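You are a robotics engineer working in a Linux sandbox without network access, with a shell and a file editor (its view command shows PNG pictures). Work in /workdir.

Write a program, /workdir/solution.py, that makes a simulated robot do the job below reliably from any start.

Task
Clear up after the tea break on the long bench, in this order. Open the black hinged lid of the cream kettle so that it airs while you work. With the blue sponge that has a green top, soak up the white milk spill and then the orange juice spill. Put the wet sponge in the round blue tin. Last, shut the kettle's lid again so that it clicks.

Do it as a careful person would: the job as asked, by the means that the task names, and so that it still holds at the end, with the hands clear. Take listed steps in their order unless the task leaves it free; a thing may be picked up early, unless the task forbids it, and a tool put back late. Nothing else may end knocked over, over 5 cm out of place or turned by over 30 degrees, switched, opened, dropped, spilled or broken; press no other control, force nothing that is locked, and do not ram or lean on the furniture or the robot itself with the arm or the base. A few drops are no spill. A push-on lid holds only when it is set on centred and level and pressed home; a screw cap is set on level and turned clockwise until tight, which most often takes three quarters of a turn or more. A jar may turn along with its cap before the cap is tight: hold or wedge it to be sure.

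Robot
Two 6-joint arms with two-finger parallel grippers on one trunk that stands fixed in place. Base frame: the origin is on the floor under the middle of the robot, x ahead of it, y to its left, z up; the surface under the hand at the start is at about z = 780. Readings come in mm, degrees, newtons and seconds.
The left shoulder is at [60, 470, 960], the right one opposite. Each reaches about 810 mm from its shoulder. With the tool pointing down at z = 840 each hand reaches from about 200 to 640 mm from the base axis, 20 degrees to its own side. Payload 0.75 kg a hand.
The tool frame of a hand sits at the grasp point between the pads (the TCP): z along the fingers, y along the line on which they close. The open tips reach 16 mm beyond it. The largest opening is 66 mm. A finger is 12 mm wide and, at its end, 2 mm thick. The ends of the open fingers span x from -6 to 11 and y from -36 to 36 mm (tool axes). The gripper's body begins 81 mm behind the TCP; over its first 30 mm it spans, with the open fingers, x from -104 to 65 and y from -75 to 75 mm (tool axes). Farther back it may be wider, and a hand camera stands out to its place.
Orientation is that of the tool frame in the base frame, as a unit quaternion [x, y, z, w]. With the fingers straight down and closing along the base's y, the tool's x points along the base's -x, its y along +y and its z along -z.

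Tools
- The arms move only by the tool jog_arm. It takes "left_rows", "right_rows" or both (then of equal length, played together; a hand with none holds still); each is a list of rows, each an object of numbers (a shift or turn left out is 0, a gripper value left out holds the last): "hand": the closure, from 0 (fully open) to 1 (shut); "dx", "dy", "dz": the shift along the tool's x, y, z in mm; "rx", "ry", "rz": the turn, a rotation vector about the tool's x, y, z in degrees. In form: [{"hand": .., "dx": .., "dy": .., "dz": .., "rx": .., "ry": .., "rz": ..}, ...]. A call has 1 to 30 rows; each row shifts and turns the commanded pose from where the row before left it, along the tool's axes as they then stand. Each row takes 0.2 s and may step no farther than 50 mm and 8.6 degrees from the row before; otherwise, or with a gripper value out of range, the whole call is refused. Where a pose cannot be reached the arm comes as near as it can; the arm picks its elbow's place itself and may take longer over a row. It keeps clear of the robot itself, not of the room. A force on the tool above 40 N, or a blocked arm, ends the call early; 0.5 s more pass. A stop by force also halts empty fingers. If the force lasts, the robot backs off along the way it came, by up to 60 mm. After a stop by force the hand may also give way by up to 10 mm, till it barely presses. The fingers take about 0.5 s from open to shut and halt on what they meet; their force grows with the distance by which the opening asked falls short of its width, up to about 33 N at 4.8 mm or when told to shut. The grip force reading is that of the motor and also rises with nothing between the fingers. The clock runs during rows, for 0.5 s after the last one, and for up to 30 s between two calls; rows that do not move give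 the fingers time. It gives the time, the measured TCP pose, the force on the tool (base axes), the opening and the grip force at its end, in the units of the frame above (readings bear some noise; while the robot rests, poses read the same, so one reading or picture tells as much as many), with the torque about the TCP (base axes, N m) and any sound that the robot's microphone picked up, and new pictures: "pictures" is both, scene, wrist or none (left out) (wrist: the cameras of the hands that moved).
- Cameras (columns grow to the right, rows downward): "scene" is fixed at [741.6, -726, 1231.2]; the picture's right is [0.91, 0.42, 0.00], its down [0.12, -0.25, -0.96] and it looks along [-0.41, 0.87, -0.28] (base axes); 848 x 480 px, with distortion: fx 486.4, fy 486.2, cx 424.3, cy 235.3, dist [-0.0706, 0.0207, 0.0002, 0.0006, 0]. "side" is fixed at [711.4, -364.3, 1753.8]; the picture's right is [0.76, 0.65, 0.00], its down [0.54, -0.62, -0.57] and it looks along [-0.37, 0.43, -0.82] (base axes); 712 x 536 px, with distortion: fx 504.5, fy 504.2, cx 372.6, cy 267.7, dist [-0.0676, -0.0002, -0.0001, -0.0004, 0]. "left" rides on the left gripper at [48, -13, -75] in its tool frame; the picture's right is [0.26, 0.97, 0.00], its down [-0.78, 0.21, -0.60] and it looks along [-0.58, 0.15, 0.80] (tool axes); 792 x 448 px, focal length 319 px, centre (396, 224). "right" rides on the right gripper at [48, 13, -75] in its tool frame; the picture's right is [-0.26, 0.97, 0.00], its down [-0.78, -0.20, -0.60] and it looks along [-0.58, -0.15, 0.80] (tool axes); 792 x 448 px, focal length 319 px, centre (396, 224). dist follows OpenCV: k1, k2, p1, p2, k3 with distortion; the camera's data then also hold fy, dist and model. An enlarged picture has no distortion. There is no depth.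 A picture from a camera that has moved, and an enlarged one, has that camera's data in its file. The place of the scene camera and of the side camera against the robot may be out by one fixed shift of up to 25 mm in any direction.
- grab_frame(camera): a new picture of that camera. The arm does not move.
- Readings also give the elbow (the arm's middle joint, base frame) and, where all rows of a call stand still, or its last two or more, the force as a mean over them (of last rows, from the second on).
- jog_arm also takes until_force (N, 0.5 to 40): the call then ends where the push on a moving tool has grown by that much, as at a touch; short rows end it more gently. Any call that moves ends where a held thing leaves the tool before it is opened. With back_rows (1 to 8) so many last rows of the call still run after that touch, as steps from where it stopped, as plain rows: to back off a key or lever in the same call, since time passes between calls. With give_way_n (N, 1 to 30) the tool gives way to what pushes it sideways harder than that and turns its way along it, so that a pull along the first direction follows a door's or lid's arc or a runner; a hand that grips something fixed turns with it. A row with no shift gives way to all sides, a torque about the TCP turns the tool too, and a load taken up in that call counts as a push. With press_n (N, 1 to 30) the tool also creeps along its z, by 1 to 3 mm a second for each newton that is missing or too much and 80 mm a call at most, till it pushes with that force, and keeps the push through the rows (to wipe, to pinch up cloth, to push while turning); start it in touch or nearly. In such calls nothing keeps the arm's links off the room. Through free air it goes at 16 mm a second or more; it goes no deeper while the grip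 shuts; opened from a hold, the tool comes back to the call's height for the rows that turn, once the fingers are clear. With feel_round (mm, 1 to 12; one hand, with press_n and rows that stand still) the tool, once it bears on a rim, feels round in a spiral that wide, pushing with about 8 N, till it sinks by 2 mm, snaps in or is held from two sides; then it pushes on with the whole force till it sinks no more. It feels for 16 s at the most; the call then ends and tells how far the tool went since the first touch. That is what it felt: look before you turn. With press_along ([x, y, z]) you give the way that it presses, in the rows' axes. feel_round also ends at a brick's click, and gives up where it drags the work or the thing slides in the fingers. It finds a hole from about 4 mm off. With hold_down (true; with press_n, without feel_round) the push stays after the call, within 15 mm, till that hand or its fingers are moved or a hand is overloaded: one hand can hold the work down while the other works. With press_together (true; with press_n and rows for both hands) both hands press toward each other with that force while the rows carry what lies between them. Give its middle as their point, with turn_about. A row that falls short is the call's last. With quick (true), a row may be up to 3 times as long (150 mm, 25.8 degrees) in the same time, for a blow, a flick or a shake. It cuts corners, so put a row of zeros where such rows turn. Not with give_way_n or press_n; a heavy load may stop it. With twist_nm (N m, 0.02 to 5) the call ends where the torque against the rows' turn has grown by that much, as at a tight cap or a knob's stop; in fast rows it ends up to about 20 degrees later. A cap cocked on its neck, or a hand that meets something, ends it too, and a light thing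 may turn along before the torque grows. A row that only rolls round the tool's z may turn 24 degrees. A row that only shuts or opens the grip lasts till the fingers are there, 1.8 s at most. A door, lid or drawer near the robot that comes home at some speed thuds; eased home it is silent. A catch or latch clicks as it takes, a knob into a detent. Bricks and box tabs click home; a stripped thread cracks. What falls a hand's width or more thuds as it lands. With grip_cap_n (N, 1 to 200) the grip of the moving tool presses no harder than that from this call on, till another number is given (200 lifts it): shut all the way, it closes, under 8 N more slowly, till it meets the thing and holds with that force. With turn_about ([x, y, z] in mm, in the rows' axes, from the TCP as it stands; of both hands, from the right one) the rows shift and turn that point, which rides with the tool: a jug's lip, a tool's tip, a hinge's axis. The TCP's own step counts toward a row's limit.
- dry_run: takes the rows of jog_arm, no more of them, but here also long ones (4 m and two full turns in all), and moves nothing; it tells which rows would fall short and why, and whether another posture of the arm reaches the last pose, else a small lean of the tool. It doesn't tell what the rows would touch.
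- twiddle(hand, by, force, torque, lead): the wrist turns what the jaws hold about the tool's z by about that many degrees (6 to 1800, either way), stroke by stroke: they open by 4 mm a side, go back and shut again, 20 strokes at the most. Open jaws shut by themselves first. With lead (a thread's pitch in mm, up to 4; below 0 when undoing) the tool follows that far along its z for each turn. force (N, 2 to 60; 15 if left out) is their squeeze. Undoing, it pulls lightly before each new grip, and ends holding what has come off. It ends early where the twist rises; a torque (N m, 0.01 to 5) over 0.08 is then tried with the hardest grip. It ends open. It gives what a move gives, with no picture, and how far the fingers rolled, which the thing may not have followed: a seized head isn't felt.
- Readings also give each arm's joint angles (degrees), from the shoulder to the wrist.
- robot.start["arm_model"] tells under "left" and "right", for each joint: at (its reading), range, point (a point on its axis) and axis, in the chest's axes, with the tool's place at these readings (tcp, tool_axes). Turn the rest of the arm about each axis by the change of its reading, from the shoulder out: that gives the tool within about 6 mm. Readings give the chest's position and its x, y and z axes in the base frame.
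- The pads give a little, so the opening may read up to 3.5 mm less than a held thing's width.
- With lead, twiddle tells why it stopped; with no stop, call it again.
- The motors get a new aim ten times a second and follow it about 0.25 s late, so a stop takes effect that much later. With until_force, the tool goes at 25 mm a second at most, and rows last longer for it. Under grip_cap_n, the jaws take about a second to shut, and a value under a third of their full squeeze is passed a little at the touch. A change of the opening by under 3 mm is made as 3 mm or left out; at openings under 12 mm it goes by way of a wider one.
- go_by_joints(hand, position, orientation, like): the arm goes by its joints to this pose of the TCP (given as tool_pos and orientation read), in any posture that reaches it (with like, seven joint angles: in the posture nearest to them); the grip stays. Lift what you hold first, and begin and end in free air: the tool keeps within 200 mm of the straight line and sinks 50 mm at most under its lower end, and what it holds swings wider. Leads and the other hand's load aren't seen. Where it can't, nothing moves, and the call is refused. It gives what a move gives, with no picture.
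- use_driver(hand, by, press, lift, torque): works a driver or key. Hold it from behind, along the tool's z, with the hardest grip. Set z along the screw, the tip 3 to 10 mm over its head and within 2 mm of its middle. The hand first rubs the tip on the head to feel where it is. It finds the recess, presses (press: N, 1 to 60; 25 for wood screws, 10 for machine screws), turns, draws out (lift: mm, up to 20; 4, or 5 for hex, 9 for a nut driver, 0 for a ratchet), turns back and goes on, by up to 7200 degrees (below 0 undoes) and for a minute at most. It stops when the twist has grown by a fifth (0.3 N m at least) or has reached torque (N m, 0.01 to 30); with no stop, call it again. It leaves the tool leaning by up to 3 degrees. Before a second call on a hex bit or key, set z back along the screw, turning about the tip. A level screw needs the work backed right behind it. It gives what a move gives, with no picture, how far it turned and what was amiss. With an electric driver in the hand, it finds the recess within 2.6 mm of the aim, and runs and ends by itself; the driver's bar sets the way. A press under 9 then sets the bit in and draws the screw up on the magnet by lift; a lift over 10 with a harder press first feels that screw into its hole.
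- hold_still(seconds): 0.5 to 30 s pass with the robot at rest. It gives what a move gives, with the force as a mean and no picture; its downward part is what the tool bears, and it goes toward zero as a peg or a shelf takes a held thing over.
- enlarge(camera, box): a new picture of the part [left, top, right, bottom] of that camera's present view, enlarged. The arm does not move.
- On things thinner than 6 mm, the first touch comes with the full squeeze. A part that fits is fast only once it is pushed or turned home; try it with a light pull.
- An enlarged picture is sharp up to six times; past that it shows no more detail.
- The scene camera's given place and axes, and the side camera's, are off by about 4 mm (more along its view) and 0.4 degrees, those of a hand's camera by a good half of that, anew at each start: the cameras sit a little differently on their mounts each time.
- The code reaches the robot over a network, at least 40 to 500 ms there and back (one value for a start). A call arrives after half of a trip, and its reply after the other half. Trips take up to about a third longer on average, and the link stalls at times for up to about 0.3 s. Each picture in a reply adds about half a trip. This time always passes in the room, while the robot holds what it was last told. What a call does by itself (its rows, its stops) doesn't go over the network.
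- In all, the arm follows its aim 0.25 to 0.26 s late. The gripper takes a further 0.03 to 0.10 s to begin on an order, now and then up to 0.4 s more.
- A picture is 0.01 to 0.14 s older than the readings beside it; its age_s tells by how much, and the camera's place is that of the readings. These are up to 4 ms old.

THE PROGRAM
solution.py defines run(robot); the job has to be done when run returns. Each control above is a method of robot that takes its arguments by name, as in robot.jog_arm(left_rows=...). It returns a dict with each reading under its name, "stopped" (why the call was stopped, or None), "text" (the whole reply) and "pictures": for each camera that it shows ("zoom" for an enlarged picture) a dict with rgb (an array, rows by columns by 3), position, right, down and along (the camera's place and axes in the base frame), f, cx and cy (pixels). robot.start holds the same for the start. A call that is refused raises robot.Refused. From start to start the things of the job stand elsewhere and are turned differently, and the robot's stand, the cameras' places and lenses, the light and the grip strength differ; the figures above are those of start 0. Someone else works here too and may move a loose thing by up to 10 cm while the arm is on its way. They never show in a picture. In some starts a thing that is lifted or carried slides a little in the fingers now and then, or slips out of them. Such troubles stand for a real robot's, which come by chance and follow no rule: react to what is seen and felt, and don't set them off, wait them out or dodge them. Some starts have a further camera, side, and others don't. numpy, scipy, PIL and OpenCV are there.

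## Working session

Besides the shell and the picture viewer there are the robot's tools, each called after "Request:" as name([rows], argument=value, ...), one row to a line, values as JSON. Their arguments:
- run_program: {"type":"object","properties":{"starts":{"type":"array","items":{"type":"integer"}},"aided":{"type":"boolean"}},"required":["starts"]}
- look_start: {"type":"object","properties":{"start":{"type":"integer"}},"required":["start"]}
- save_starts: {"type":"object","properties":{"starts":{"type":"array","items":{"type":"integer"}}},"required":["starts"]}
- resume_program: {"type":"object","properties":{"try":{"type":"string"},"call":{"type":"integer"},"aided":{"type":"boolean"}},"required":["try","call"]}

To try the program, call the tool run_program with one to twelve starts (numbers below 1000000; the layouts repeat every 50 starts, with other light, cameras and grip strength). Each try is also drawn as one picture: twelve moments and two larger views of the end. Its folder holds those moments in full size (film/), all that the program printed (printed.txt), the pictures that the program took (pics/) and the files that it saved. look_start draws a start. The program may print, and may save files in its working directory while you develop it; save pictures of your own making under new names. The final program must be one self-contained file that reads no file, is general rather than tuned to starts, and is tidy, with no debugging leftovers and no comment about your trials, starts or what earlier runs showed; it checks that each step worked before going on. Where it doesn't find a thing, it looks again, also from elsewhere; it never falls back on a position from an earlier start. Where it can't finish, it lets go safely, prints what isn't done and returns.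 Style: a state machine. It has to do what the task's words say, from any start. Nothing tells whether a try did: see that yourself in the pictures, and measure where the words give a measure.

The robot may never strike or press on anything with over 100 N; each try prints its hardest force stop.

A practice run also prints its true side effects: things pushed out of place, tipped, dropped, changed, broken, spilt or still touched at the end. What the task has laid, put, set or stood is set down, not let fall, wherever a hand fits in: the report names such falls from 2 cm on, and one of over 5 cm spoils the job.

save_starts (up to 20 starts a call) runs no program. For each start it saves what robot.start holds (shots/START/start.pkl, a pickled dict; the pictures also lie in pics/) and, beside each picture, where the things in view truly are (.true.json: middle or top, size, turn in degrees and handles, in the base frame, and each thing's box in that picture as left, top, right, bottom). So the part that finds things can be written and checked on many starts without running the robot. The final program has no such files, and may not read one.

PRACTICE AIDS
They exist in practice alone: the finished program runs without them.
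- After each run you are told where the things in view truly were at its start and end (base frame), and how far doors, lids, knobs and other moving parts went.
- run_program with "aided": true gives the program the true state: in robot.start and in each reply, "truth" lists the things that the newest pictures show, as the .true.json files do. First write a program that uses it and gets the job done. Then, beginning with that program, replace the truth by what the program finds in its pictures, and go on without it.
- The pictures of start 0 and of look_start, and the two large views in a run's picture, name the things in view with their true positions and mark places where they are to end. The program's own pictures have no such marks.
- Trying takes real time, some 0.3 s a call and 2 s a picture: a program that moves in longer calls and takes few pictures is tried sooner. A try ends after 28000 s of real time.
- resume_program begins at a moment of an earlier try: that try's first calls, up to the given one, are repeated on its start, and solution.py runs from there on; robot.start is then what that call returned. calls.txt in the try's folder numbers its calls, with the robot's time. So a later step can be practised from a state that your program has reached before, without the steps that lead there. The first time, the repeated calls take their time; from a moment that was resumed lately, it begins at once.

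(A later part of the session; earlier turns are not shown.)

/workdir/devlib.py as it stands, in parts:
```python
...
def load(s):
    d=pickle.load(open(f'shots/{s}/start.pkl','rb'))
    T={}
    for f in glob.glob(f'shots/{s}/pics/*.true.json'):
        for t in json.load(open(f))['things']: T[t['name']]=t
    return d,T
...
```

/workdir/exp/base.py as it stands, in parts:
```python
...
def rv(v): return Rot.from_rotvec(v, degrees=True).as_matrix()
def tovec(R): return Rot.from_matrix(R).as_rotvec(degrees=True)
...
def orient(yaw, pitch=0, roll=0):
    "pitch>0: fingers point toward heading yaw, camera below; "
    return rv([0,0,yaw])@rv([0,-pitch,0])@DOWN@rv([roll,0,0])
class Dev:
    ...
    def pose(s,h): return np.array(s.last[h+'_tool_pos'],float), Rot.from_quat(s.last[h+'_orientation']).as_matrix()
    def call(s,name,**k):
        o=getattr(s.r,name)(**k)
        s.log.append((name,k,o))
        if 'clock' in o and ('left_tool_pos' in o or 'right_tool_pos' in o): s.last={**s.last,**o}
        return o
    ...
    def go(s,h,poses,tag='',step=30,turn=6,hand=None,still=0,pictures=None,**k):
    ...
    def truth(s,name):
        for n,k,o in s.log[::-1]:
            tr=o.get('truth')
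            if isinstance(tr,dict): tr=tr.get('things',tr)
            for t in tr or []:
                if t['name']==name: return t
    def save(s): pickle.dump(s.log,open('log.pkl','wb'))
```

View /workdir/v/a.png

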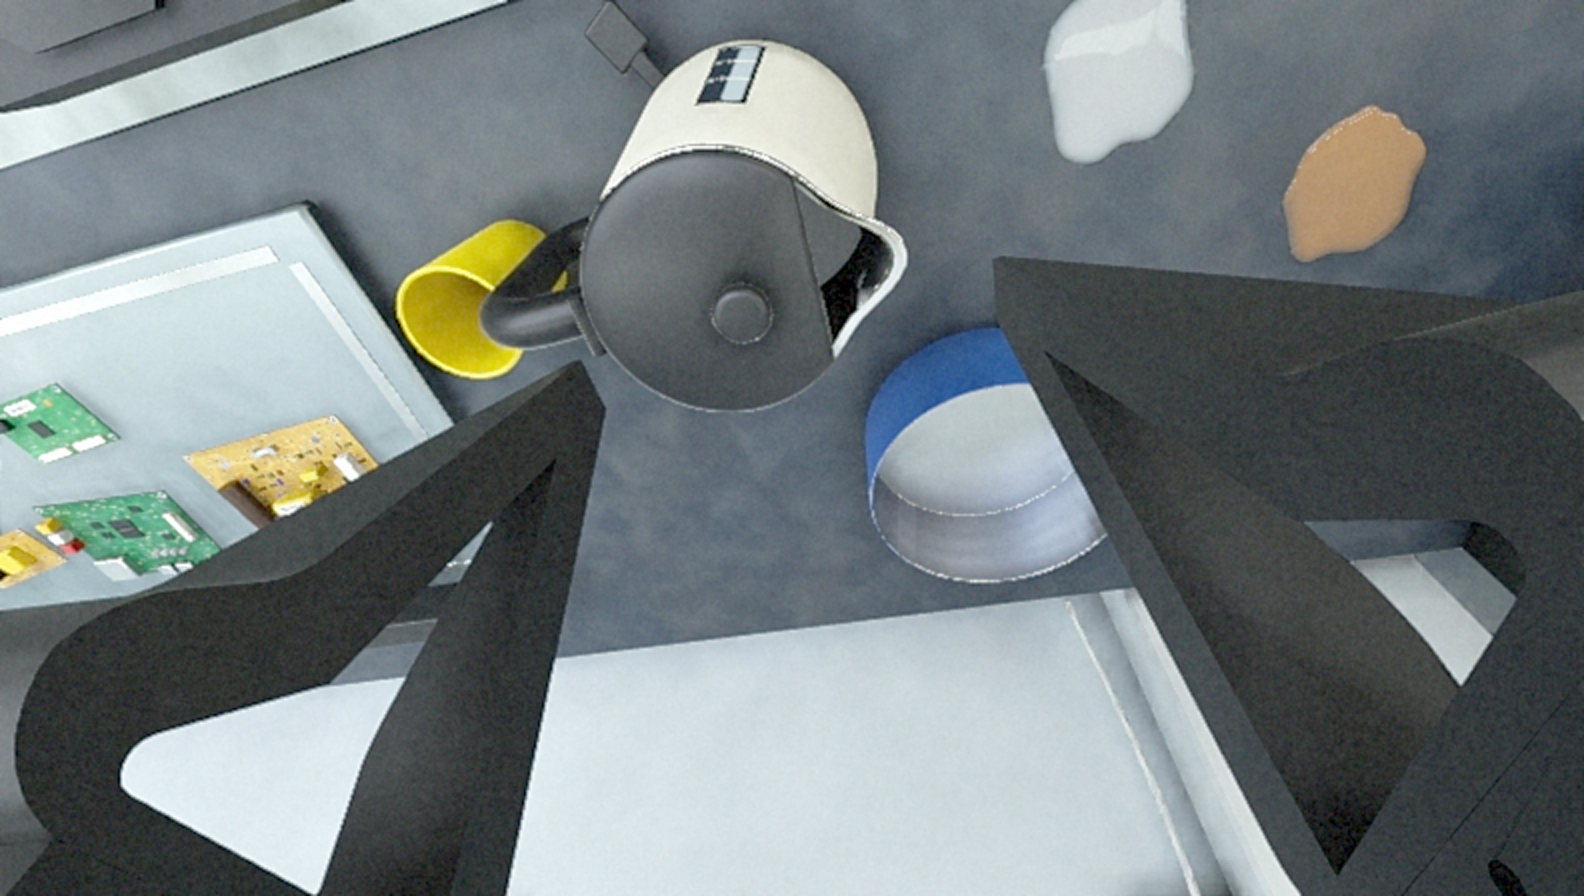

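```bash
cd /workdir; cat > an4.py <<'E'
from devlib import *
from scipy.optimize import least_squares
from scipy.ndimage import map_coordinates, gaussian_filter
np.set_printoptions(precision=2, suppress=True, linewidth=200)
# right camera template polylines
TL=np.array([(245,209),(302.5,180.3),(304.6,179.6),(315.9,203),(300,300)]); TR=np.array([(600,133),(509,126.7),(504.8,128),(506,156.3),(570,280)])
def segs(P): return [(P[0],P[1]),(P[2],P[3]),(P[3],P[4])]
def grads(im):
    L=np.log(im.astype(np.float32)+12)
    return [np.stack([gaussian_filter(L[...,k],1.0,order=o) for k in range(3)],-1) for o in ((0,1),(1,0))]
def resp(G,pts,n):
    sh=pts.shape[:-1]; p=pts.reshape(-1,2)
    v=np.stack([map_coordinates(G[0][...,k],p.T[::-1],order=1)*n[0]+map_coordinates(G[1][...,k],p.T[::-1],order=1)*n[1] for k in range(3)],-1)
    return v.reshape(sh+(3,))
def fit(G,P):
    off=np.stack(np.meshgrid(np.arange(-24,25.),np.arange(-20,21.)),-1).reshape(-1,2); sc=0
    for a,b in segs(P):
        t=(b-a)/np.linalg.norm(b-a); n=np.array([-t[1],t[0]]); L=min(np.linalg.norm(b-a),50)
        pts=(a+np.linspace(2,L-2,20)[:,None]*t) if not np.allclose(b,P[1]) else (b-np.linspace(2,L-2,20)[:,None]*t)
        sc=sc+np.sqrt(np.linalg.norm(resp(G,off[:,None]+pts,n),axis=-1)).mean(1)
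    o=off[np.argmax(sc)]; lines=[]
    for a,b in segs(P+o):
        t=(b-a)/np.linalg.norm(b-a); n=np.array([-t[1],t[0]]); pts=a+np.arange(3,np.linalg.norm(b-a)-3,1.)[:,None]*t
        ds=np.arange(-4,4.01,.25); r=np.linalg.norm(resp(G,pts[:,None]+ds[:,None]*n,n),axis=-1)
        e=pts+ds[r.argmax(1)][:,None]*n
        vx,vy,x0,y0=cv2.fitLine(e.astype(np.float32),cv2.DIST_WELSCH,0.7,.01,.01).ravel(); lines.append(np.cross([x0,y0,1],[x0+vx,y0+vy,1]))
    X=lambda a,b:(lambda c:c[:2]/c[2])(np.cross(a,b))
    return np.r_[X(lines[0],lines[1]),X(lines[1],lines[2]),X(lines[0],[1,0,-P[0,0]]),X(lines[2],[0,1,-P[4,1]])]
out={'left':[], 'right':[]}
for s in range(40):
    d,T=load(s)
    for h in out:
        im=d['pictures'][h]['rgb']
        if h=='left': im=im[:,::-1]
        G=grads(im); out[h].append(np.r_[fit(G,TL),fit(G,TR)])
for h in out:
    a=np.array(out[h]); print(h,'med',np.median(a,0),'\nsd',a.std(0))
pickle.dump(out,open('v/tips.pkl','wb'))
o=np.array([47.75,12.7,-75.3]); A=np.array([[-0.256,0.9666,0],[-0.7756,-0.2054,-0.5969],[-0.577,-0.1528,0.8023]])
def ray(u,v): return np.array([(u-395.5)/319.4,(v-223.5)/319.4,1])@A
for h in out:
  Q=[]
  for a in out[h]:
    q=[]
    for k in (0,2,8,10):
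        r=ray(*a[k:k+2]); q+=list((o+r*(16-o[2])/r[2])[:2])
    Q.append(q)
  Q=np.array(Q); print(h,np.median(Q,0),Q.std(0)); print(np.sort(Q[:,5]+Q[:,7]-Q[:,1]-Q[:,3])/2)
E
python3 an4.py
```

```text
left med [290.45 177.18 303.05 201.86 245.   199.5  283.23 300.   498.61 121.96 500.81 155.42 600.   128.81 566.76 280.  ] 
sd [5.28 4.47 4.79 4.04 0.   5.77 5.78 0.   5.51 5.3  5.36 4.82 0.   7.92 8.08 0.  ]
right med [290.87 176.87 303.77 203.78 245.   200.61 283.8  300.   499.93 123.56 501.07 156.54 600.   129.62 569.78 280.  ] 
sd [5.   4.31 4.58 4.6  0.   6.37 5.55 0.   5.66 5.57 5.27 5.35 0.   8.32 8.57 0.  ]
left [  8.9  -32.81  -1.05 -32.9    9.61  33.32  -1.28  33.24] [1.59 1.71 1.57 1.7  1.52 1.56 1.61 1.61]
[62.93 63.58 63.93 64.28 64.49 64.79 64.92 65.05 65.09 65.17 65.31 65.42 65.47 65.67 65.77 65.87 65.92 66.18 66.2  66.24 66.26 66.52 66.7  66.75 66.79 66.89 66.96 67.02 67.37 67.47 67.76 67.87 67.93
 68.18 68.28 68.33 68.42 68.81 69.22 70.17]
right [  8.85 -32.62  -1.75 -32.98   9.04  33.72  -1.42  33.43] [1.54 1.61 1.89 1.4  1.56 1.63 1.78 1.59]
[63.18 63.22 63.57 63.89 64.43 64.5  64.71 64.92 64.93 65.   65.03 65.2  65.37 65.41 65.5  65.52 65.62 65.77 65.86 66.1  66.17 66.24 66.35 66.5  66.57 66.6  66.73 66.88 67.1  67.27 67.52 67.55 67.71
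 67.83 68.11 68.46 68.9  68.98 69.1  69.33]
```

```bash
cd /workdir; python3 - <<'E'
import numpy as np
np.set_printoptions(precision=2, suppress=True)
o=np.array([47.75,12.7,-75.3]); A=np.array([[-0.256,0.9666,0],[-0.7756,-0.2054,-0.5969],[-0.577,-0.1528,0.8023]])
def ray(u,v): return np.array([(u-395.5)/319.4,(v-223.5)/319.4,1])@A
M=np.array([1,-1,1])
def line(a1,a2,b1,b2):
    n1=np.cross(ray(*a1),ray(*a2))*M; d1=n1@(o*M); n2=np.cross(ray(*b1),ray(*b2)); d2=n2@o
    for z in (16,0,-20,-30):
        print('  ',z,np.linalg.solve([n1[:2],n2[:2]],[d1-n1[2]*z,d2-n2[2]*z]))
print('lower'); line((303.4,202.8),(283.5,300),(500.9,156),(568.3,280))
print('top'); line((290.7,177),(245,200),(499.3,122.8),(600,129.2))
for p,y in (((283.5,300),-33),((568.3,280),33),((254,447),-33),((660,447),33)):
    r=ray(*p); print(o+r*(y-o[1])/r[1])
E
```

```text
lower
   16 [-3.72 34.25]
   0 [-9.45 35.9 ]
   -20 [-16.6   37.97]
   -30 [-20.18  39.  ]
top
   16 [ 6.78 41.48]
   0 [11.25 44.56]
   -20 [16.84 48.4 ]
   -30 [19.63 50.32]
[ -9.11 -33.   -19.6 ]
[ -4.11  33.   -32.93]
[-15.7  -33.   -51.05]
[ -5.9   33.   -59.81]
```

```bash
cd /workdir; cat > exp/vis.py <<'E'
from scipy.ndimage import map_coordinates, gaussian_filter
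from scipy.optimize import least_squares
CAM_AT=np.array([47.75,12.7,-75.3]); CAM_AX=np.array([[-0.256,0.9666,0],[-0.7756,-0.2054,-0.5969],[-0.577,-0.1528,0.8023]])
F=319.4; C0=np.array([395.5,223.5])
def _bp(u,v,z):
    r=np.array([(u-C0[0])/F,(v-C0[1])/F,1])@CAM_AX; return CAM_AT+r*(z-CAM_AT[2])/r[2]
EDGES=[(_bp(288.5,178.1,16),_bp(245,200,2)),(_bp(291.5,178.6,16),_bp(302.6,201.2,16)),(_bp(303,204.8,16),_bp(291,263.3,-6)),
       (_bp(503,123,16),_bp(560,126.7,-4)),(_bp(499.4,125,16),_bp(500.8,154,16)),(_bp(501.9,157.8,16),_bp(533,215,-10))]
FINGER_PX=[np.array([(291,177),(303.5,203),(254,447),(0,447),(0,300),(80,283)]),np.array([(499,123),(501,156),(660,447),(791,447),(791,135)])]
class HandCam:
    def __init__(s,side):
        s.m=np.array([1,1 if side=='right' else -1,1.]); s.side=side
        s.ax=CAM_AX*s.m*np.array([[s.m[1]],[1],[1]]); s.at0=CAM_AT*s.m; s.at=s.at0.copy(); s.G=[]
    def px(s,P,at=None):
        q=(P-(s.at if at is None else at))@s.ax.T
        return C0+F*q[...,:2]/np.maximum(q[...,2:],1.0)
    def ray(s,uv):
        uv=np.asarray(uv,float); return np.concatenate([(uv-C0)/F,np.ones(uv.shape[:-1]+(1,))],-1)@s.ax
    def learn(s,rgb):
        L=np.log(rgb.astype(np.float32)+12)
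        gx,gy=[gaussian_filter(L,(1,1,0),order=o) for o in ((0,1,0),(1,0,0))]
        if not s.G: s.G=[0]*len(EDGES)
        for i,(a,b) in enumerate(EDGES):
            t=s.px(b*s.m)-s.px(a*s.m); t/=np.linalg.norm(t)
            s.G[i]=s.G[i]+np.sqrt(np.linalg.norm(gy*t[0]-gx*t[1],axis=-1))
        at=s.at0
        for span,step in((8,.8),(1,.125)):
            g=np.arange(-span,span+.01,step); cand=at+np.stack(np.meshgrid(g,g,g),-1).reshape(-1,3); sc=0
            for G,(a,b) in zip(s.G,EDGES):
                uv=s.px(np.linspace(a,b,14)*s.m,cand[:,None])
                sc=sc+map_coordinates(G,[uv[...,1],uv[...,0]],order=1 if step>.5 else 3).mean(1)
            at=cand[np.argmax(sc)]
        s.at=at
    def fingers(s,shape,margin=5):
        m=np.zeros(shape[:2],np.uint8)
        for poly,tip in zip(FINGER_PX,(EDGES[1][0],EDGES[4][0])):
            p=poly.astype(float)
            if s.side=='left': p[:,0]=791-p[:,0]
            p+=s.px(tip*s.m)-s.px(tip*s.m,s.at0)
            cv2.fillPoly(m,[np.int32(np.round(p))],1)
        return cv2.dilate(m,np.ones((2*margin+1,)*2,np.uint8))>0
def rrect(L,W,r,n=5):
    P=[]
    for k,(sx,sy) in enumerate(((1,1),(-1,1),(-1,-1),(1,-1))):
        a=np.radians(90*k+np.linspace(0,90,n)); P.append(np.stack([sx*(L/2-r)+r*np.cos(a),sy*(W/2-r)+r*np.sin(a)],1))
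    return np.vstack(P)
def hull_dist(model,pts):
    H=model[cv2.convexHull(model.astype(np.float32),returnPoints=False)[:,0]]
    e=np.roll(H,-1,0)-H; n=np.stack([e[:,1],-e[:,0]],1); n/=np.linalg.norm(n,axis=1,keepdims=True)+1e-9
    n*=np.sign(((H-H.mean(0))*n).sum(1))[:,None]
    return (pts@n.T-(H*n).sum(1)).max(1)
def green_edge(rgb,hide):
    f=gaussian_filter(rgb.astype(np.float32),(.8,.8,0)); g=f[...,1]-.5*(f[...,0]+f[...,2])
    m=((f[...,1]>1.25*f[...,0])&(f[...,1]>1.15*f[...,2])&(g>12)).astype(np.uint8)
    m=cv2.morphologyEx(m,cv2.MORPH_OPEN,np.ones((3,3)))
    cs,_=cv2.findContours(m,cv2.RETR_EXTERNAL,cv2.CHAIN_APPROX_NONE)
    c=max(cs,key=cv2.contourArea)[:,0].astype(float)
    t=np.roll(c,-4,0)-np.roll(c,4,0); n=np.stack([t[:,1],-t[:,0]],1); n/=np.linalg.norm(n,axis=1,keepdims=True)+1e-9
    n*=np.sign(((c-c.mean(0))*n).sum())
    ds=np.arange(-4,4.01,.25); q=c[:,None]+ds[:,None]*n[:,None]
    prof=map_coordinates(g,[q[...,1],q[...,0]],order=1,mode='nearest')
    a,b=prof[:,:3].mean(1,keepdims=True),prof[:,-3:].mean(1,keepdims=True)
    e=c+n*(np.clip((prof-b)/np.maximum(a-b,1),0,1).mean(1)*8.25-4.125)[:,None]
    H,W=g.shape; ok=(c[:,0]>4)&(c[:,1]>4)&(c[:,0]<W-5)&(c[:,1]<H-5)&~hide[c[:,1].astype(int),c[:,0].astype(int)]
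    return e[ok],c
SP=[94,64,6.5,32,7]
def sponge_model(L,W,r,H,g):
    o=rrect(L,W,r); i=rrect(L-2,W-2,r-1)
    return np.vstack([np.c_[i,np.full(len(o),H)],np.c_[o,np.full(len(o),H-1.5)],np.c_[o,np.full(len(o),H-g)]])
def fit_sponge(cam,rgb,p,R,dims=SP,x0=None):
    e,c=green_edge(rgb,cam.fingers(rgb.shape))
    d=cam.ray(c)@R.T; o=p+R@cam.at; w=(o+d*((812-o[2])/d[:,2:]))[:,:2]
    (cx,cy),(a,b),ang=cv2.minAreaRect(w.astype(np.float32))
    M=sponge_model(*dims)
    def place(x): 
        return ((M@rv([0,0,x[2]]).T+[x[0],x[1],780]-p-[0,0,x[5]])@(rv([x[3],x[4],0])@R))
    def res(x): return np.r_[hull_dist(cam.px(place(x)),e)*np.sqrt(60/len(e))/0.6,x[3]/4,x[4]/4,x[5]/8]
    best=min((least_squares(res,[cx,cy,ang+k,0,0,0],loss='soft_l1',x_scale=1.0,diff_step=None) for k in(0,90)),key=lambda r:r.cost)
    x=best.x; E=rv([x[3],x[4],0])
    return dict(centre=np.array([x[0],x[1],812-x[5]]),yaw=x[2],E=E,tilt=x[3:5],dz=x[5],rms=np.sqrt(np.mean(hull_dist(cam.px(place(x)),e)**2)),e=e,uv=cam.px(place(x)),cost=best.cost)
E
cat > an5.py <<'E'
from devlib import *
exec(open('exp/base.py').read()); exec(open('exp/vis.py').read())
np.set_printoptions(precision=2)
log=pickle.load(open('runs/003_start0/log.pkl','rb'))
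for h,idx in(('right',(0,3,23,24,25,27,28,29)),('left',(0,30,31,32))):
    cam=HandCam(h)
    for i in idx:
        c1=HandCam(h); t=time.time(); c1.learn(log[i][2]['pictures'][h]['rgb']); t=time.time()-t; cam.learn(log[i][2]['pictures'][h]['rgb']); print(h,i,c1.at-c1.at0,cam.at-cam.at0,round(t,2))
for dims in ([94,64,6.5,32,7],[95,65,6.5,32,7],[94,63,6.5,32,7],[95,64,6.5,32,7],[94,64,8,32,7],[94,64,5,32,7],[94,64,6.5,32,4]):
  for i in (30,31,32):
    o=log[i][2]; r=fit_sponge(cam,o['pictures']['left']['rgb'],np.array(o['left_tool_pos']),Rot.from_quat(o['left_orientation']).as_matrix(),dims)
    print(dims,i,r['centre'],round(r['yaw'],1),r['tilt'],round(r['dz'],1),round(r['rms'],2))
E
python3 an5.py
```

```text
right 0 [ 3.07 -2.28 -4.  ] [ 3.07 -2.28 -4.  ] 0.26
right 3 [ 3.07 -2.28 -4.  ] [ 3.07 -2.28 -4.  ] 0.22
right 23 [ 3.07 -2.28 -4.  ] [ 3.07 -2.28 -4.  ] 0.2
right 24 [ 3.07 -2.28 -4.  ] [ 3.07 -2.28 -4.  ] 0.21
right 25 [ 3.07 -2.28 -4.  ] [ 3.07 -2.28 -4.  ] 0.21
right 27 [ 3.07 -2.28 -4.  ] [ 3.07 -2.28 -4.  ] 0.2
right 28 [ 3.07 -2.28 -4.  ] [ 3.07 -2.28 -4.  ] 0.21
right 29 [ 3.07 -2.28 -3.88] [ 3.07 -2.28 -4.  ] 0.2
left 0 [ 0.   -1.73 -0.55] [ 0.   -1.73 -0.55] 0.23
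left 30 [-0.25 -1.73  0.25] [-0.12 -1.73 -0.12] 0.22
left 31 [-0.25 -1.73  0.38] [-0.12 -1.73  0.  ] 0.2
left 32 [-0.25 -1.73  0.38] [-0.25 -1.73  0.25] 0.2
[94, 64, 6.5, 32, 7] 30 [345.42 235.71 818.02] 98.6 [ 0.96 -4.27] -6.0 0.21
[94, 64, 6.5, 32, 7] 31 [325.14 235.14 814.07] 99.3 [0.51 0.07] -2.1 0.28
[94, 64, 6.5, 32, 7] 32 [325.91 235.9  812.9 ] 99.5 [0.59 0.15] -0.9 0.4
[95, 65, 6.5, 32, 7] 30 [354.79 237.33 815.58] 98.6 [ 1.27 -5.96] -3.6 0.22
[95, 65, 6.5, 32, 7] 31 [325.98 236.38 811.17] 99.3 [ 1.26 -0.18] 0.8 0.3
[95, 65, 6.5, 32, 7] 32 [326.23 235.8  811.24] 99.5 [1.08 0.07] 0.8 0.45
[94, 63, 6.5, 32, 7] 30 [323.11 228.41 816.86] 98.7 [-0.5   0.16] -4.9 0.22
[94, 63, 6.5, 32, 7] 31 [324.26 229.06 816.63] 99.4 [-2.21  0.38] -4.6 0.35
[94, 63, 6.5, 32, 7] 32 [325.45 234.89 814.18] 99.6 [-0.78  0.52] -2.2 0.49
[95, 64, 6.5, 32, 7] 30 [329.46 230.77 812.81] 98.7 [-0.03 -0.97] -0.8 0.2
[95, 64, 6.5, 32, 7] 31 [324.68 230.34 813.63] 99.4 [-1.39  0.31] -1.6 0.31
[95, 64, 6.5, 32, 7] 32 [325.77 234.71 812.54] 99.6 [-0.33  0.42] -0.5 0.44
[94, 64, 8, 32, 7] 30 [345.13 235.74 818.7 ] 98.6 [ 0.97 -4.24] -6.7 0.21
[94, 64, 8, 32, 7] 31 [325.5  235.2  814.38] 99.3 [ 0.51 -0.09] -2.4 0.13
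[94, 64, 8, 32, 7] 32 [326.06 236.03 813.07] 99.4 [ 0.65 -0.04] -1.1 0.17
[94, 64, 5, 32, 7] 30 [345.29 235.68 817.48] 98.6 [ 0.95 -4.21] -5.5 0.28
[94, 64, 5, 32, 7] 31 [325.23 235.04 813.96] 99.4 [0.48 0.03] -2.0 0.46
[94, 64, 5, 32, 7] 32 [325.87 235.85 812.83] 99.5 [0.55 0.2 ] -0.8 0.72
[94, 64, 6.5, 32, 4] 30 [337.93 234.06 817.09] 98.6 [ 0.63 -2.79] -5.1 0.2
[94, 64, 6.5, 32, 4] 31 [325.14 235.14 814.07] 99.3 [0.51 0.07] -2.1 0.28
[94, 64, 6.5, 32, 4] 32 [325.88 235.95 812.89] 99.5 [0.64 0.18] -0.9 0.4
```

```bash
cd /workdir; sed -i 's/^SP=.*/SP=[94.5,64.3,8,32,7]/' exp/vis.py; cat > exp/kin.py <<'E'
def Rz(a): c,s=np.cos(np.radians(a)),np.sin(np.radians(a)); return np.array([[c,-s,0],[s,c,0],[0,0,1.]])
def Ry(a): c,s=np.cos(np.radians(a)),np.sin(np.radians(a)); return np.array([[c,0,s],[0,1.,0],[-s,0,c]])
SH={'left':np.array([60,470,960.]),'right':np.array([60,-470,960.])}
def canon(h,q7):
    q=np.array(q7,float)[[0,1,3,4,5,6]]
    return q*np.array([-1,1,1,-1,1,-1]) if h=='left' else q
def fk(h,q):
    A=Rz(q[0])@Ry(q[1]); e=SH[h]+A@[60,0,300]; B=A@Ry(q[2]); w=e+B@[0,0,300]; R=B@Rz(q[3])@Ry(q[4])@Rz(q[5])
    return w+R[:,2]*199.7,R
def ik(h,p,R,near):
    w=p-199.7*R[:,2]-SH[h]; a=np.degrees(np.arctan2(w[1],w[0])); r=np.hypot(*w[:2]); d=np.linalg.norm(w); l1=np.hypot(60,300); l2=300
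    if d>l1+l2: return None
    off=np.degrees(np.arctan2(60,300))
    q2=np.degrees(np.arctan2(r,w[2])-np.arccos((l1*l1+d*d-l2*l2)/(2*l1*d)))-off
    q3=180-np.degrees(np.arccos((l1*l1+l2*l2-d*d)/(2*l1*l2)))+off
    M=(Rz(a)@Ry(q2+q3)).T@R
    q5=np.degrees(np.arccos(np.clip(M[2,2],-1,1))); q4=np.degrees(np.arctan2(M[1,2],M[0,2])); q6=np.degrees(np.arctan2(M[2,1],-M[2,0]))
    return np.array([a,q2,q3,q4,q5,q6])
E
cat > an6.py <<'E'
import sys
exec(open('exp/base.py').read()); exec(open('exp/kin.py').read())
np.set_printoptions(precision=2)
log=pickle.load(open(sys.argv[1]+'/log.pkl','rb'))
st=log[0][2]
cmd={h:(np.array(st[h+'_tool_pos']),Rot.from_quat(st[h+'_orientation']).as_matrix()) for h in SH}
for i,(n,k,o) in enumerate(log):
    if n!='jog_arm': continue
    for h in SH:
        if h+'_rows' not in k: continue
        p,R=cmd[h]; q0=ik(h,p,R,None)
        for r in k[h+'_rows']:
            qp=ik(h,p,R,None)
            p=p+R@[r.get('dx',0),r.get('dy',0),r.get('dz',0)]; R=R@rv([r.get('rx',0),r.get('ry',0),r.get('rz',0)])
        cmd[h]=(p,R); qc=ik(h,p,R,None); q=canon(h,o[h+'_joint angles']); pm,Rm=np.array(o[h+'_tool_pos']),Rot.from_quat(o[h+'_orientation']).as_matrix()
        qm=ik(h,pm,Rm,None)
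        print(i,h[0],'fk err',fk(h,q)[0]-pm,'lag',qc-qm,'last step',qc-qp)
E
python3 an6.py runs/003_start0
```

```text
1 r fk err [0.34 0.48 0.21] lag [ 0.   -0.02  0.01  0.    0.01  0.12] last step [0. 0. 0. 0. 0. 0.]
2 r fk err [ 0.27  0.4  -0.15] lag [ 0.   -0.01 -0.03  0.    0.04  0.  ] last step [0. 0. 0. 0. 0. 0.]
3 r fk err [ 0.33  0.12 -0.37] lag [-0.06 -0.68  0.41 -0.09 -0.23  0.15] last step [-2.58  0.48  2.62  0.01 -3.23 -2.6 ]
4 r fk err [0.69 0.01 0.11] lag [-0.01 -0.68  0.22 -0.09 -0.04  0.09] last step [0. 0. 0. 0. 0. 0.]
5 r fk err [ 0.48  0.06 -0.31] lag [ 0.02 -0.66  0.16 -0.09 -0.01  0.12] last step [0. 0. 0. 0. 0. 0.]
6 r fk err [ 0.6   0.23 -0.11] lag [ 0.06 -0.26 -0.4  -0.08  0.16  0.16] last step [-0.17  0.34 -0.46  0.    0.12 -0.17]
7 r fk err [ 0.65  0.06 -0.46] lag [ 0.09  0.07 -0.48 -0.14  0.23  0.18] last step [-0.17  0.35 -0.47  0.    0.12 -0.17]
8 r fk err [ 0.09  0.34 -0.22] lag [ 0.13  0.45 -0.75 -0.19  0.43  0.21] last step [-0.17  0.35 -0.47  0.    0.12 -0.17]
9 r fk err [ 0.49  0.39 -0.01] lag [ 0.07  0.65 -0.64 -0.15  0.37  0.16] last step [-0.17  0.35 -0.48  0.    0.13 -0.17]
10 r fk err [0.23 0.16 0.04] lag [ 0.33  0.54 -0.6  -0.22  0.35  0.4 ] last step [ 0.23  0.25 -0.34 -0.    0.09  0.23]
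11 r fk err [0.18 0.5  0.12] lag [ 0.36  0.4  -0.24 -0.12  0.06  0.45] last step [ 0.23  0.25 -0.35 -0.    0.09  0.23]
12 r fk err [ 0.09  0.56 -0.66] lag [ 0.4   0.37 -0.29 -0.12  0.15  0.49] last step [ 0.23  0.25 -0.35 -0.    0.1   0.23]
13 r fk err [ 0.21 -0.07 -0.01] lag [ 0.34  0.42 -0.23 -0.12  0.04  0.55] last step [ 0.23  0.26 -0.35 -0.    0.1   0.23]
14 r fk err [-0.09  0.29 -0.4 ] lag [ 0.08  0.11  0.23 -0.12 -0.12  0.29] last step [-0.23 -0.26  0.35  0.   -0.1  -0.23]
15 r fk err [ 0.36  0.07 -0.2 ] lag [ 0.09 -0.08  0.46 -0.12 -0.15  0.18] last step [-0.23 -0.25  0.35  0.   -0.1  -0.23]
16 r fk err [ 0.25  0.81 -0.13] lag [ 0.07 -0.37  0.65 -0.16 -0.3   0.16] last step [-0.23 -0.25  0.35  0.   -0.09 -0.23]
17 r fk err [ 0.49  0.18 -0.03] lag [ 0.05 -0.66  1.02 -0.16 -0.39  0.13] last step [-0.23 -0.25  0.34  0.   -0.09 -0.23]
18 r fk err [ 0.1   0.53 -0.35] lag [ 0.16 -0.53  0.42 -0.23 -0.01  0.23] last step [ 0.    0.08 -0.5   0.    0.42 -0.  ]
19 r fk err [ 0.06  0.43 -0.34] lag [ 0.12 -0.41 -0.15 -0.17  0.11  0.2 ] last step [ 0.    0.09 -0.51  0.    0.42  0.  ]
20 r fk err [0.42 0.65 0.01] lag [ 0.1  -0.33 -0.41 -0.15  0.14  0.19] last step [ 0.    0.09 -0.51  0.    0.42  0.  ]
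21 r fk err [0.39 0.49 0.28] lag [ 0.05 -0.25 -0.36 -0.08  0.1   0.15] last step [ 0.    0.09 -0.52  0.    0.43 -0.  ]
23 r fk err [ 0.48  0.38 -0.1 ] lag [ 0.3  -1.41  0.56 -0.28 -0.35 -0.07] last step [ 0.05 -0.11  0.25 -0.   -0.14 -5.95]
24 r fk err [ 0.56  0.11 -0.06] lag [ 0.14 -1.24  0.73  0.26 -0.5   0.09] last step [-3.9  -1.35  4.89  6.73 -3.14 -6.4 ]
25 r fk err [0.53 0.16 0.27] lag [ 0.01  0.54  0.31 -0.15 -0.09 -0.27] last step [ 1.19  0.94  1.83  0.31 -2.98 -0.37]
26 r fk err [ 0.26  0.43 -0.01] lag [-0.05 -1.26  0.98  0.21 -0.83  0.22] last step [-0.94 -1.11  2.26  1.55 -2.18  3.93]
27 r fk err [ 0.13 -0.17  0.26] lag [ 0.14 -1.17  0.62  0.02 -0.71  0.68] last step [-0.8  -1.17  2.3   1.4  -2.33  3.96]
28 r fk err [0.27 0.3  0.11] lag [ 0.31  0.61  0.3  -0.26 -0.54  0.34] last step [ 1.19  0.94  1.83  0.31 -2.98 -0.37]
29 r fk err [0.14 0.4  0.13] lag [  4.07  14.35 -29.79  -0.6   20.82  -8.88] last step [  1.18   5.74 -12.13   0.86   7.59  -1.83]
30 l fk err [ 0.13 -0.69  0.43] lag [-0.26  0.5  -0.76 -0.71  0.28 -0.48] last step [-2.86  4.37 -3.31 -1.37  0.75 -0.96]
31 l fk err [ 0.44  0.03 -0.11] lag [ 0.47 -1.46  0.43 -0.95 -0.49  1.15] last step [ 0.41  0.08  2.65 -0.22 -4.63  5.96]
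32 l fk err [ 0.28 -0.34 -0.07] lag [ 0.08  0.52  0.41 -0.9  -0.6   0.57] last step [ 0.    2.98  1.59  0.   -4.57  0.  ]
```

```bash
cd /workdir; cat > exp/e2.py <<'E'
def settle(d,h,p,R,tol=0.6,n=4,tag='settle',axes=(1,1,.4)):
    for i in range(n):
        pm,Rm=d.pose(h); e=p-pm; w=tovec(R@Rm.T)
        if np.linalg.norm(e*axes)<tol and np.linalg.norm(w)<0.8: break
        c,C=d.cmd[h]; d.go(h,[(c+e,rv(w)@C)],tag)
def look(d,h,cam):
    o=d.call('grab_frame',camera=h); rgb=o['pictures'][h]['rgb']; p,R=d.pose(h)
    if len(cam.G)==0: cam.learn(rgb)
    r=fit_sponge(cam,rgb,p,R); r['yaw']=(r['yaw']+180)%180-180
    v=rv([0,0,r['yaw']]).T@(p-r['centre'])
    print('   sponge',r['centre'],round(r['yaw'],1),'tilt',r['tilt'],'dz',round(r['dz'],1),'rms',round(r['rms'],2),'TCP in sponge',v,'rot',tovec(orient(r['yaw']).T@r['E']@R))
    return r
def run(robot):
    d=Dev(robot); h='left'; cam=HandCam(h)
    try:
        S=np.array(d.truth('sponge')['centre'])
        d.go(h,[(S+[0,0,250],orient(-60)),(S+[0,0,120],orient(-81))],'above')
        for off in (0,2,4,6,0):
            r=look(d,h,cam); Y=rv([0,0,r['yaw']]); R=r['E'].T@orient(r['yaw'])
            e=d.cmd[h][0]-d.pose(h)[0]
            d.go(h,[(r['centre']+Y@[0,off,50],R)],'hover'); 
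            r=look(d,h,cam); Y=rv([0,0,r['yaw']]); R=r['E'].T@orient(r['yaw'])
            for z in (35,24):
                p=r['centre']+Y@[0,off,z]
                pm,Rm=d.pose(h); c,C=d.cmd[h]
                d.go(h,[(c+p-pm,R@Rm.T@C)],'stage')
            settle(d,h,p,R)
            r=look(d,h,cam)
            for k in range(3):
                d.go(h,[(d.cmd[h][0]-[0,0,10],d.cmd[h][1])],f'down off={off}',step=4,pictures='wrist' if k==2 else None)
                print('   ',rv([0,0,r['yaw']]).T@(d.pose(h)[0]-r['centre']))
            print(d.truth('sponge'))
            if off==0 and len(d.log)>30: break
            d.go(h,[(d.cmd[h][0]+[0,0,100],d.cmd[h][1])],'up')
        d.go(h,[d.cmd[h]],'grip',hand=0.25,still=4)
        d.go(h,[d.cmd[h]],'grip',hand=0.5,still=4)
        d.go(h,[d.cmd[h]],'grip',hand=1,still=4,pictures='wrist')
        c,C=d.cmd[h]; z0=c[2]
        d.go(h,[(c+[0,0,60],C)],'lift',pictures='both'); print(d.truth('sponge'))
        m=np.array([380,-30,z0+60])
        d.go(h,[(m,C)],'over milk',pictures='both'); print(d.truth('sponge'))
        for dz in (-40,-12,-6,-6,-6):
            d.go(h,[(d.cmd[h][0]+[0,0,dz],C)],'down',step=10,still=2,pictures='wrist'); print(d.truth('sponge'))
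        d.go(h,[(d.cmd[h][0]+[0,0,60],C),(d.cmd[h][0]+[0,100,100],C)],'up',pictures='both')
        d.call('grab_frame',camera='side')
    finally: d.save()
E
cat exp/base.py exp/kin.py exp/vis.py exp/e2.py > solution.py
```

```text
(no output)
```

Request:
run_program(starts=[0], aided=true)

```text
start 0: the program ran to its end; ended at 103 s after 80 calls; force stops 0; side effects: sink sponge is still touched; picture: runs/004_start0/film.png
truly, at the start (base frame, mm): kettle lid middle [380.0, -254.0, 979.0], turned to -0.0 degrees (shut 0.0, open 82.0); sponge middle [327.0, 237.0, 796.0]; biscuit tin middle [645.0, -167.0, 822.0], turned -141.0 degrees; kettle middle [380.0, -282.0, 878.0], turned -90.0 degrees; kettle switch middle [283.0, -306.0, 802.0], turned to -0.0 degrees (shut 0.0, open 14.0); old television middle [673.0, 640.0, 1272.0], turned -90.0 degrees
truly, at the end (base frame, mm): kettle lid middle [380.0, -254.0, 979.0], turned to -0.0 degrees (shut 0.0, open 82.0); sponge middle [382.0, 75.0, 861.0]; biscuit tin middle [645.0, -167.0, 822.0], turned -141.0 degrees; kettle middle [380.0, -282.0, 878.0], turned -90.0 degrees; kettle switch middle [283.0, -306.0, 802.0], turned to -0.0 degrees (shut 0.0, open 14.0)
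truly, parts that move: kettle lid turns from 0 (shut) to 82 (open) degrees: -0 at the start, -0 to -0 on the way, -0 at the end; kettle switch turns from 0 (shut) to 14 (open) degrees: -0 at the start, -0 to -0 on the way, -0 at the end
 about the tool's z of: [140.0, -200.0]"]
{'name': 'sponge', 'centre': [385.0, -23.0, 849.0], 'corners': [[356.0, -63.0, 836.0], [422.0, -57.0, 837.0], [414.0, 18.0, 840.0], [349.0, 10.0, 839.0]], 'top_z': 870.0}
[74] down t=92.7 p=[385.  -28.2 833.7] err=[5.  1.8 8.8] rot=[ 0.1 -1.2  0.2] F=[ 2.7 -3.5  4.9] gap=16.2 g=27.5 q=[ 57.   61.7   0.   31.5  -0.4  86.  -26.1] stop=None ["left joints allow a turn about the tool's z of: [150.0, -200.0]"]
{'name': 'sponge', 'centre': [387.0, -26.0, 815.0], 'corners': [[358.0, -66.0, 802.0], [424.0, -60.0, 804.0], [416.0, 15.0, 806.0], [355.0, 13.0, 809.0]], 'top_z': 836.0}
[75] down t=94.6 p=[385.  -27.9 819.7] err=[5.  2.1 6.8] rot=[ 0.2 -1.2  0.1] F=[ 3.5 -4.5  5.4] gap=16.2 g=27.2 q=[ 57.   62.2   0.   33.   -0.4  84.  -26.1] stop=None ["left joints allow a turn about the tool's z of: [140.0, -200.0]"]
{'name': 'sponge', 'centre': [387.0, -25.0, 801.0], 'corners': [[358.0, -66.0, 788.0], [424.0, -60.0, 790.0], [416.0, 15.0, 792.0], [355.0, 13.0, 795.0]], 'top_z': 822.0}
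[76] down t=96.2 p=[385.6 -28.8 815.8] err=[5.6 1.2 8.9] rot=[ 0.1 -1.4  0.1] F=[-7.4 11.   5.9] gap=16.3 g=27.3 q=[ 57.   62.8   0.   32.6  -0.5  83.8 -26.1] stop=None ["left joints allow a turn about the tool's z of: [140.0, -200.0]"]
{'name': 'sponge', 'centre': [387.0, -26.0, 799.0], 'corners': [[358.0, -67.0, 787.0], [424.0, -61.0, 788.0], [416.0, 15.0, 789.0], [355.0, 13.0, 793.0]], 'top_z': 818.0}
[77] down t=97.8 p=[386.8 -29.8 813.8] err=[ 6.8  0.2 12.9] rot=[-0.2 -1.6  0.1] F=[-1.1  1.8  8.9] gap=16.3 g=27.1 q=[ 57.   63.1   0.   32.6  -0.5  83.2 -26.1] stop=None ["left joints allow a turn about the tool's z of: [150.0, -200.0]"]
{'name': 'sponge', 'centre': [388.0, -27.0, 798.0], 'corners': [[359.0, -67.0, 788.0], [424.0, -62.0, 786.0], [416.0, 14.0, 788.0], [356.0, 12.0, 793.0]], 'top_z': 817.0}
[78] down t=99.5 p=[387.  -30.5 810.4] err=[ 7.  -0.5 15.5] rot=[-0.2 -1.7  0.2] F=[-9.3 17.3  9.3] gap=16.5 g=28.6 q=[ 57.   63.5   0.   32.4  -0.6  82.9 -26.1] stop=None ["left joints allow a turn about the tool's z of: [150.0, -200.0]"]
{'name': 'sponge', 'centre': [388.0, -27.0, 797.0], 'corners': [[359.0, -69.0, 787.0], [424.0, -63.0, 785.0], [416.0, 14.0, 786.0], [352.0, 7.0, 786.0]], 'top_z': 815.0}
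[79] up t=101.8 p=[381.8  71.1 880.1] err=[  1.8   1.1 -14.8] rot=[2.  0.  0.2] F=[ 14.  -18.5  -2.3] gap=16.2 g=26.6 q=[ 51.3  37.2   0.   68.9  -0.5  75.3 -31.7] stop=None ["left joints allow a turn about the tool's z of: [140.0, -200.0]"]
```

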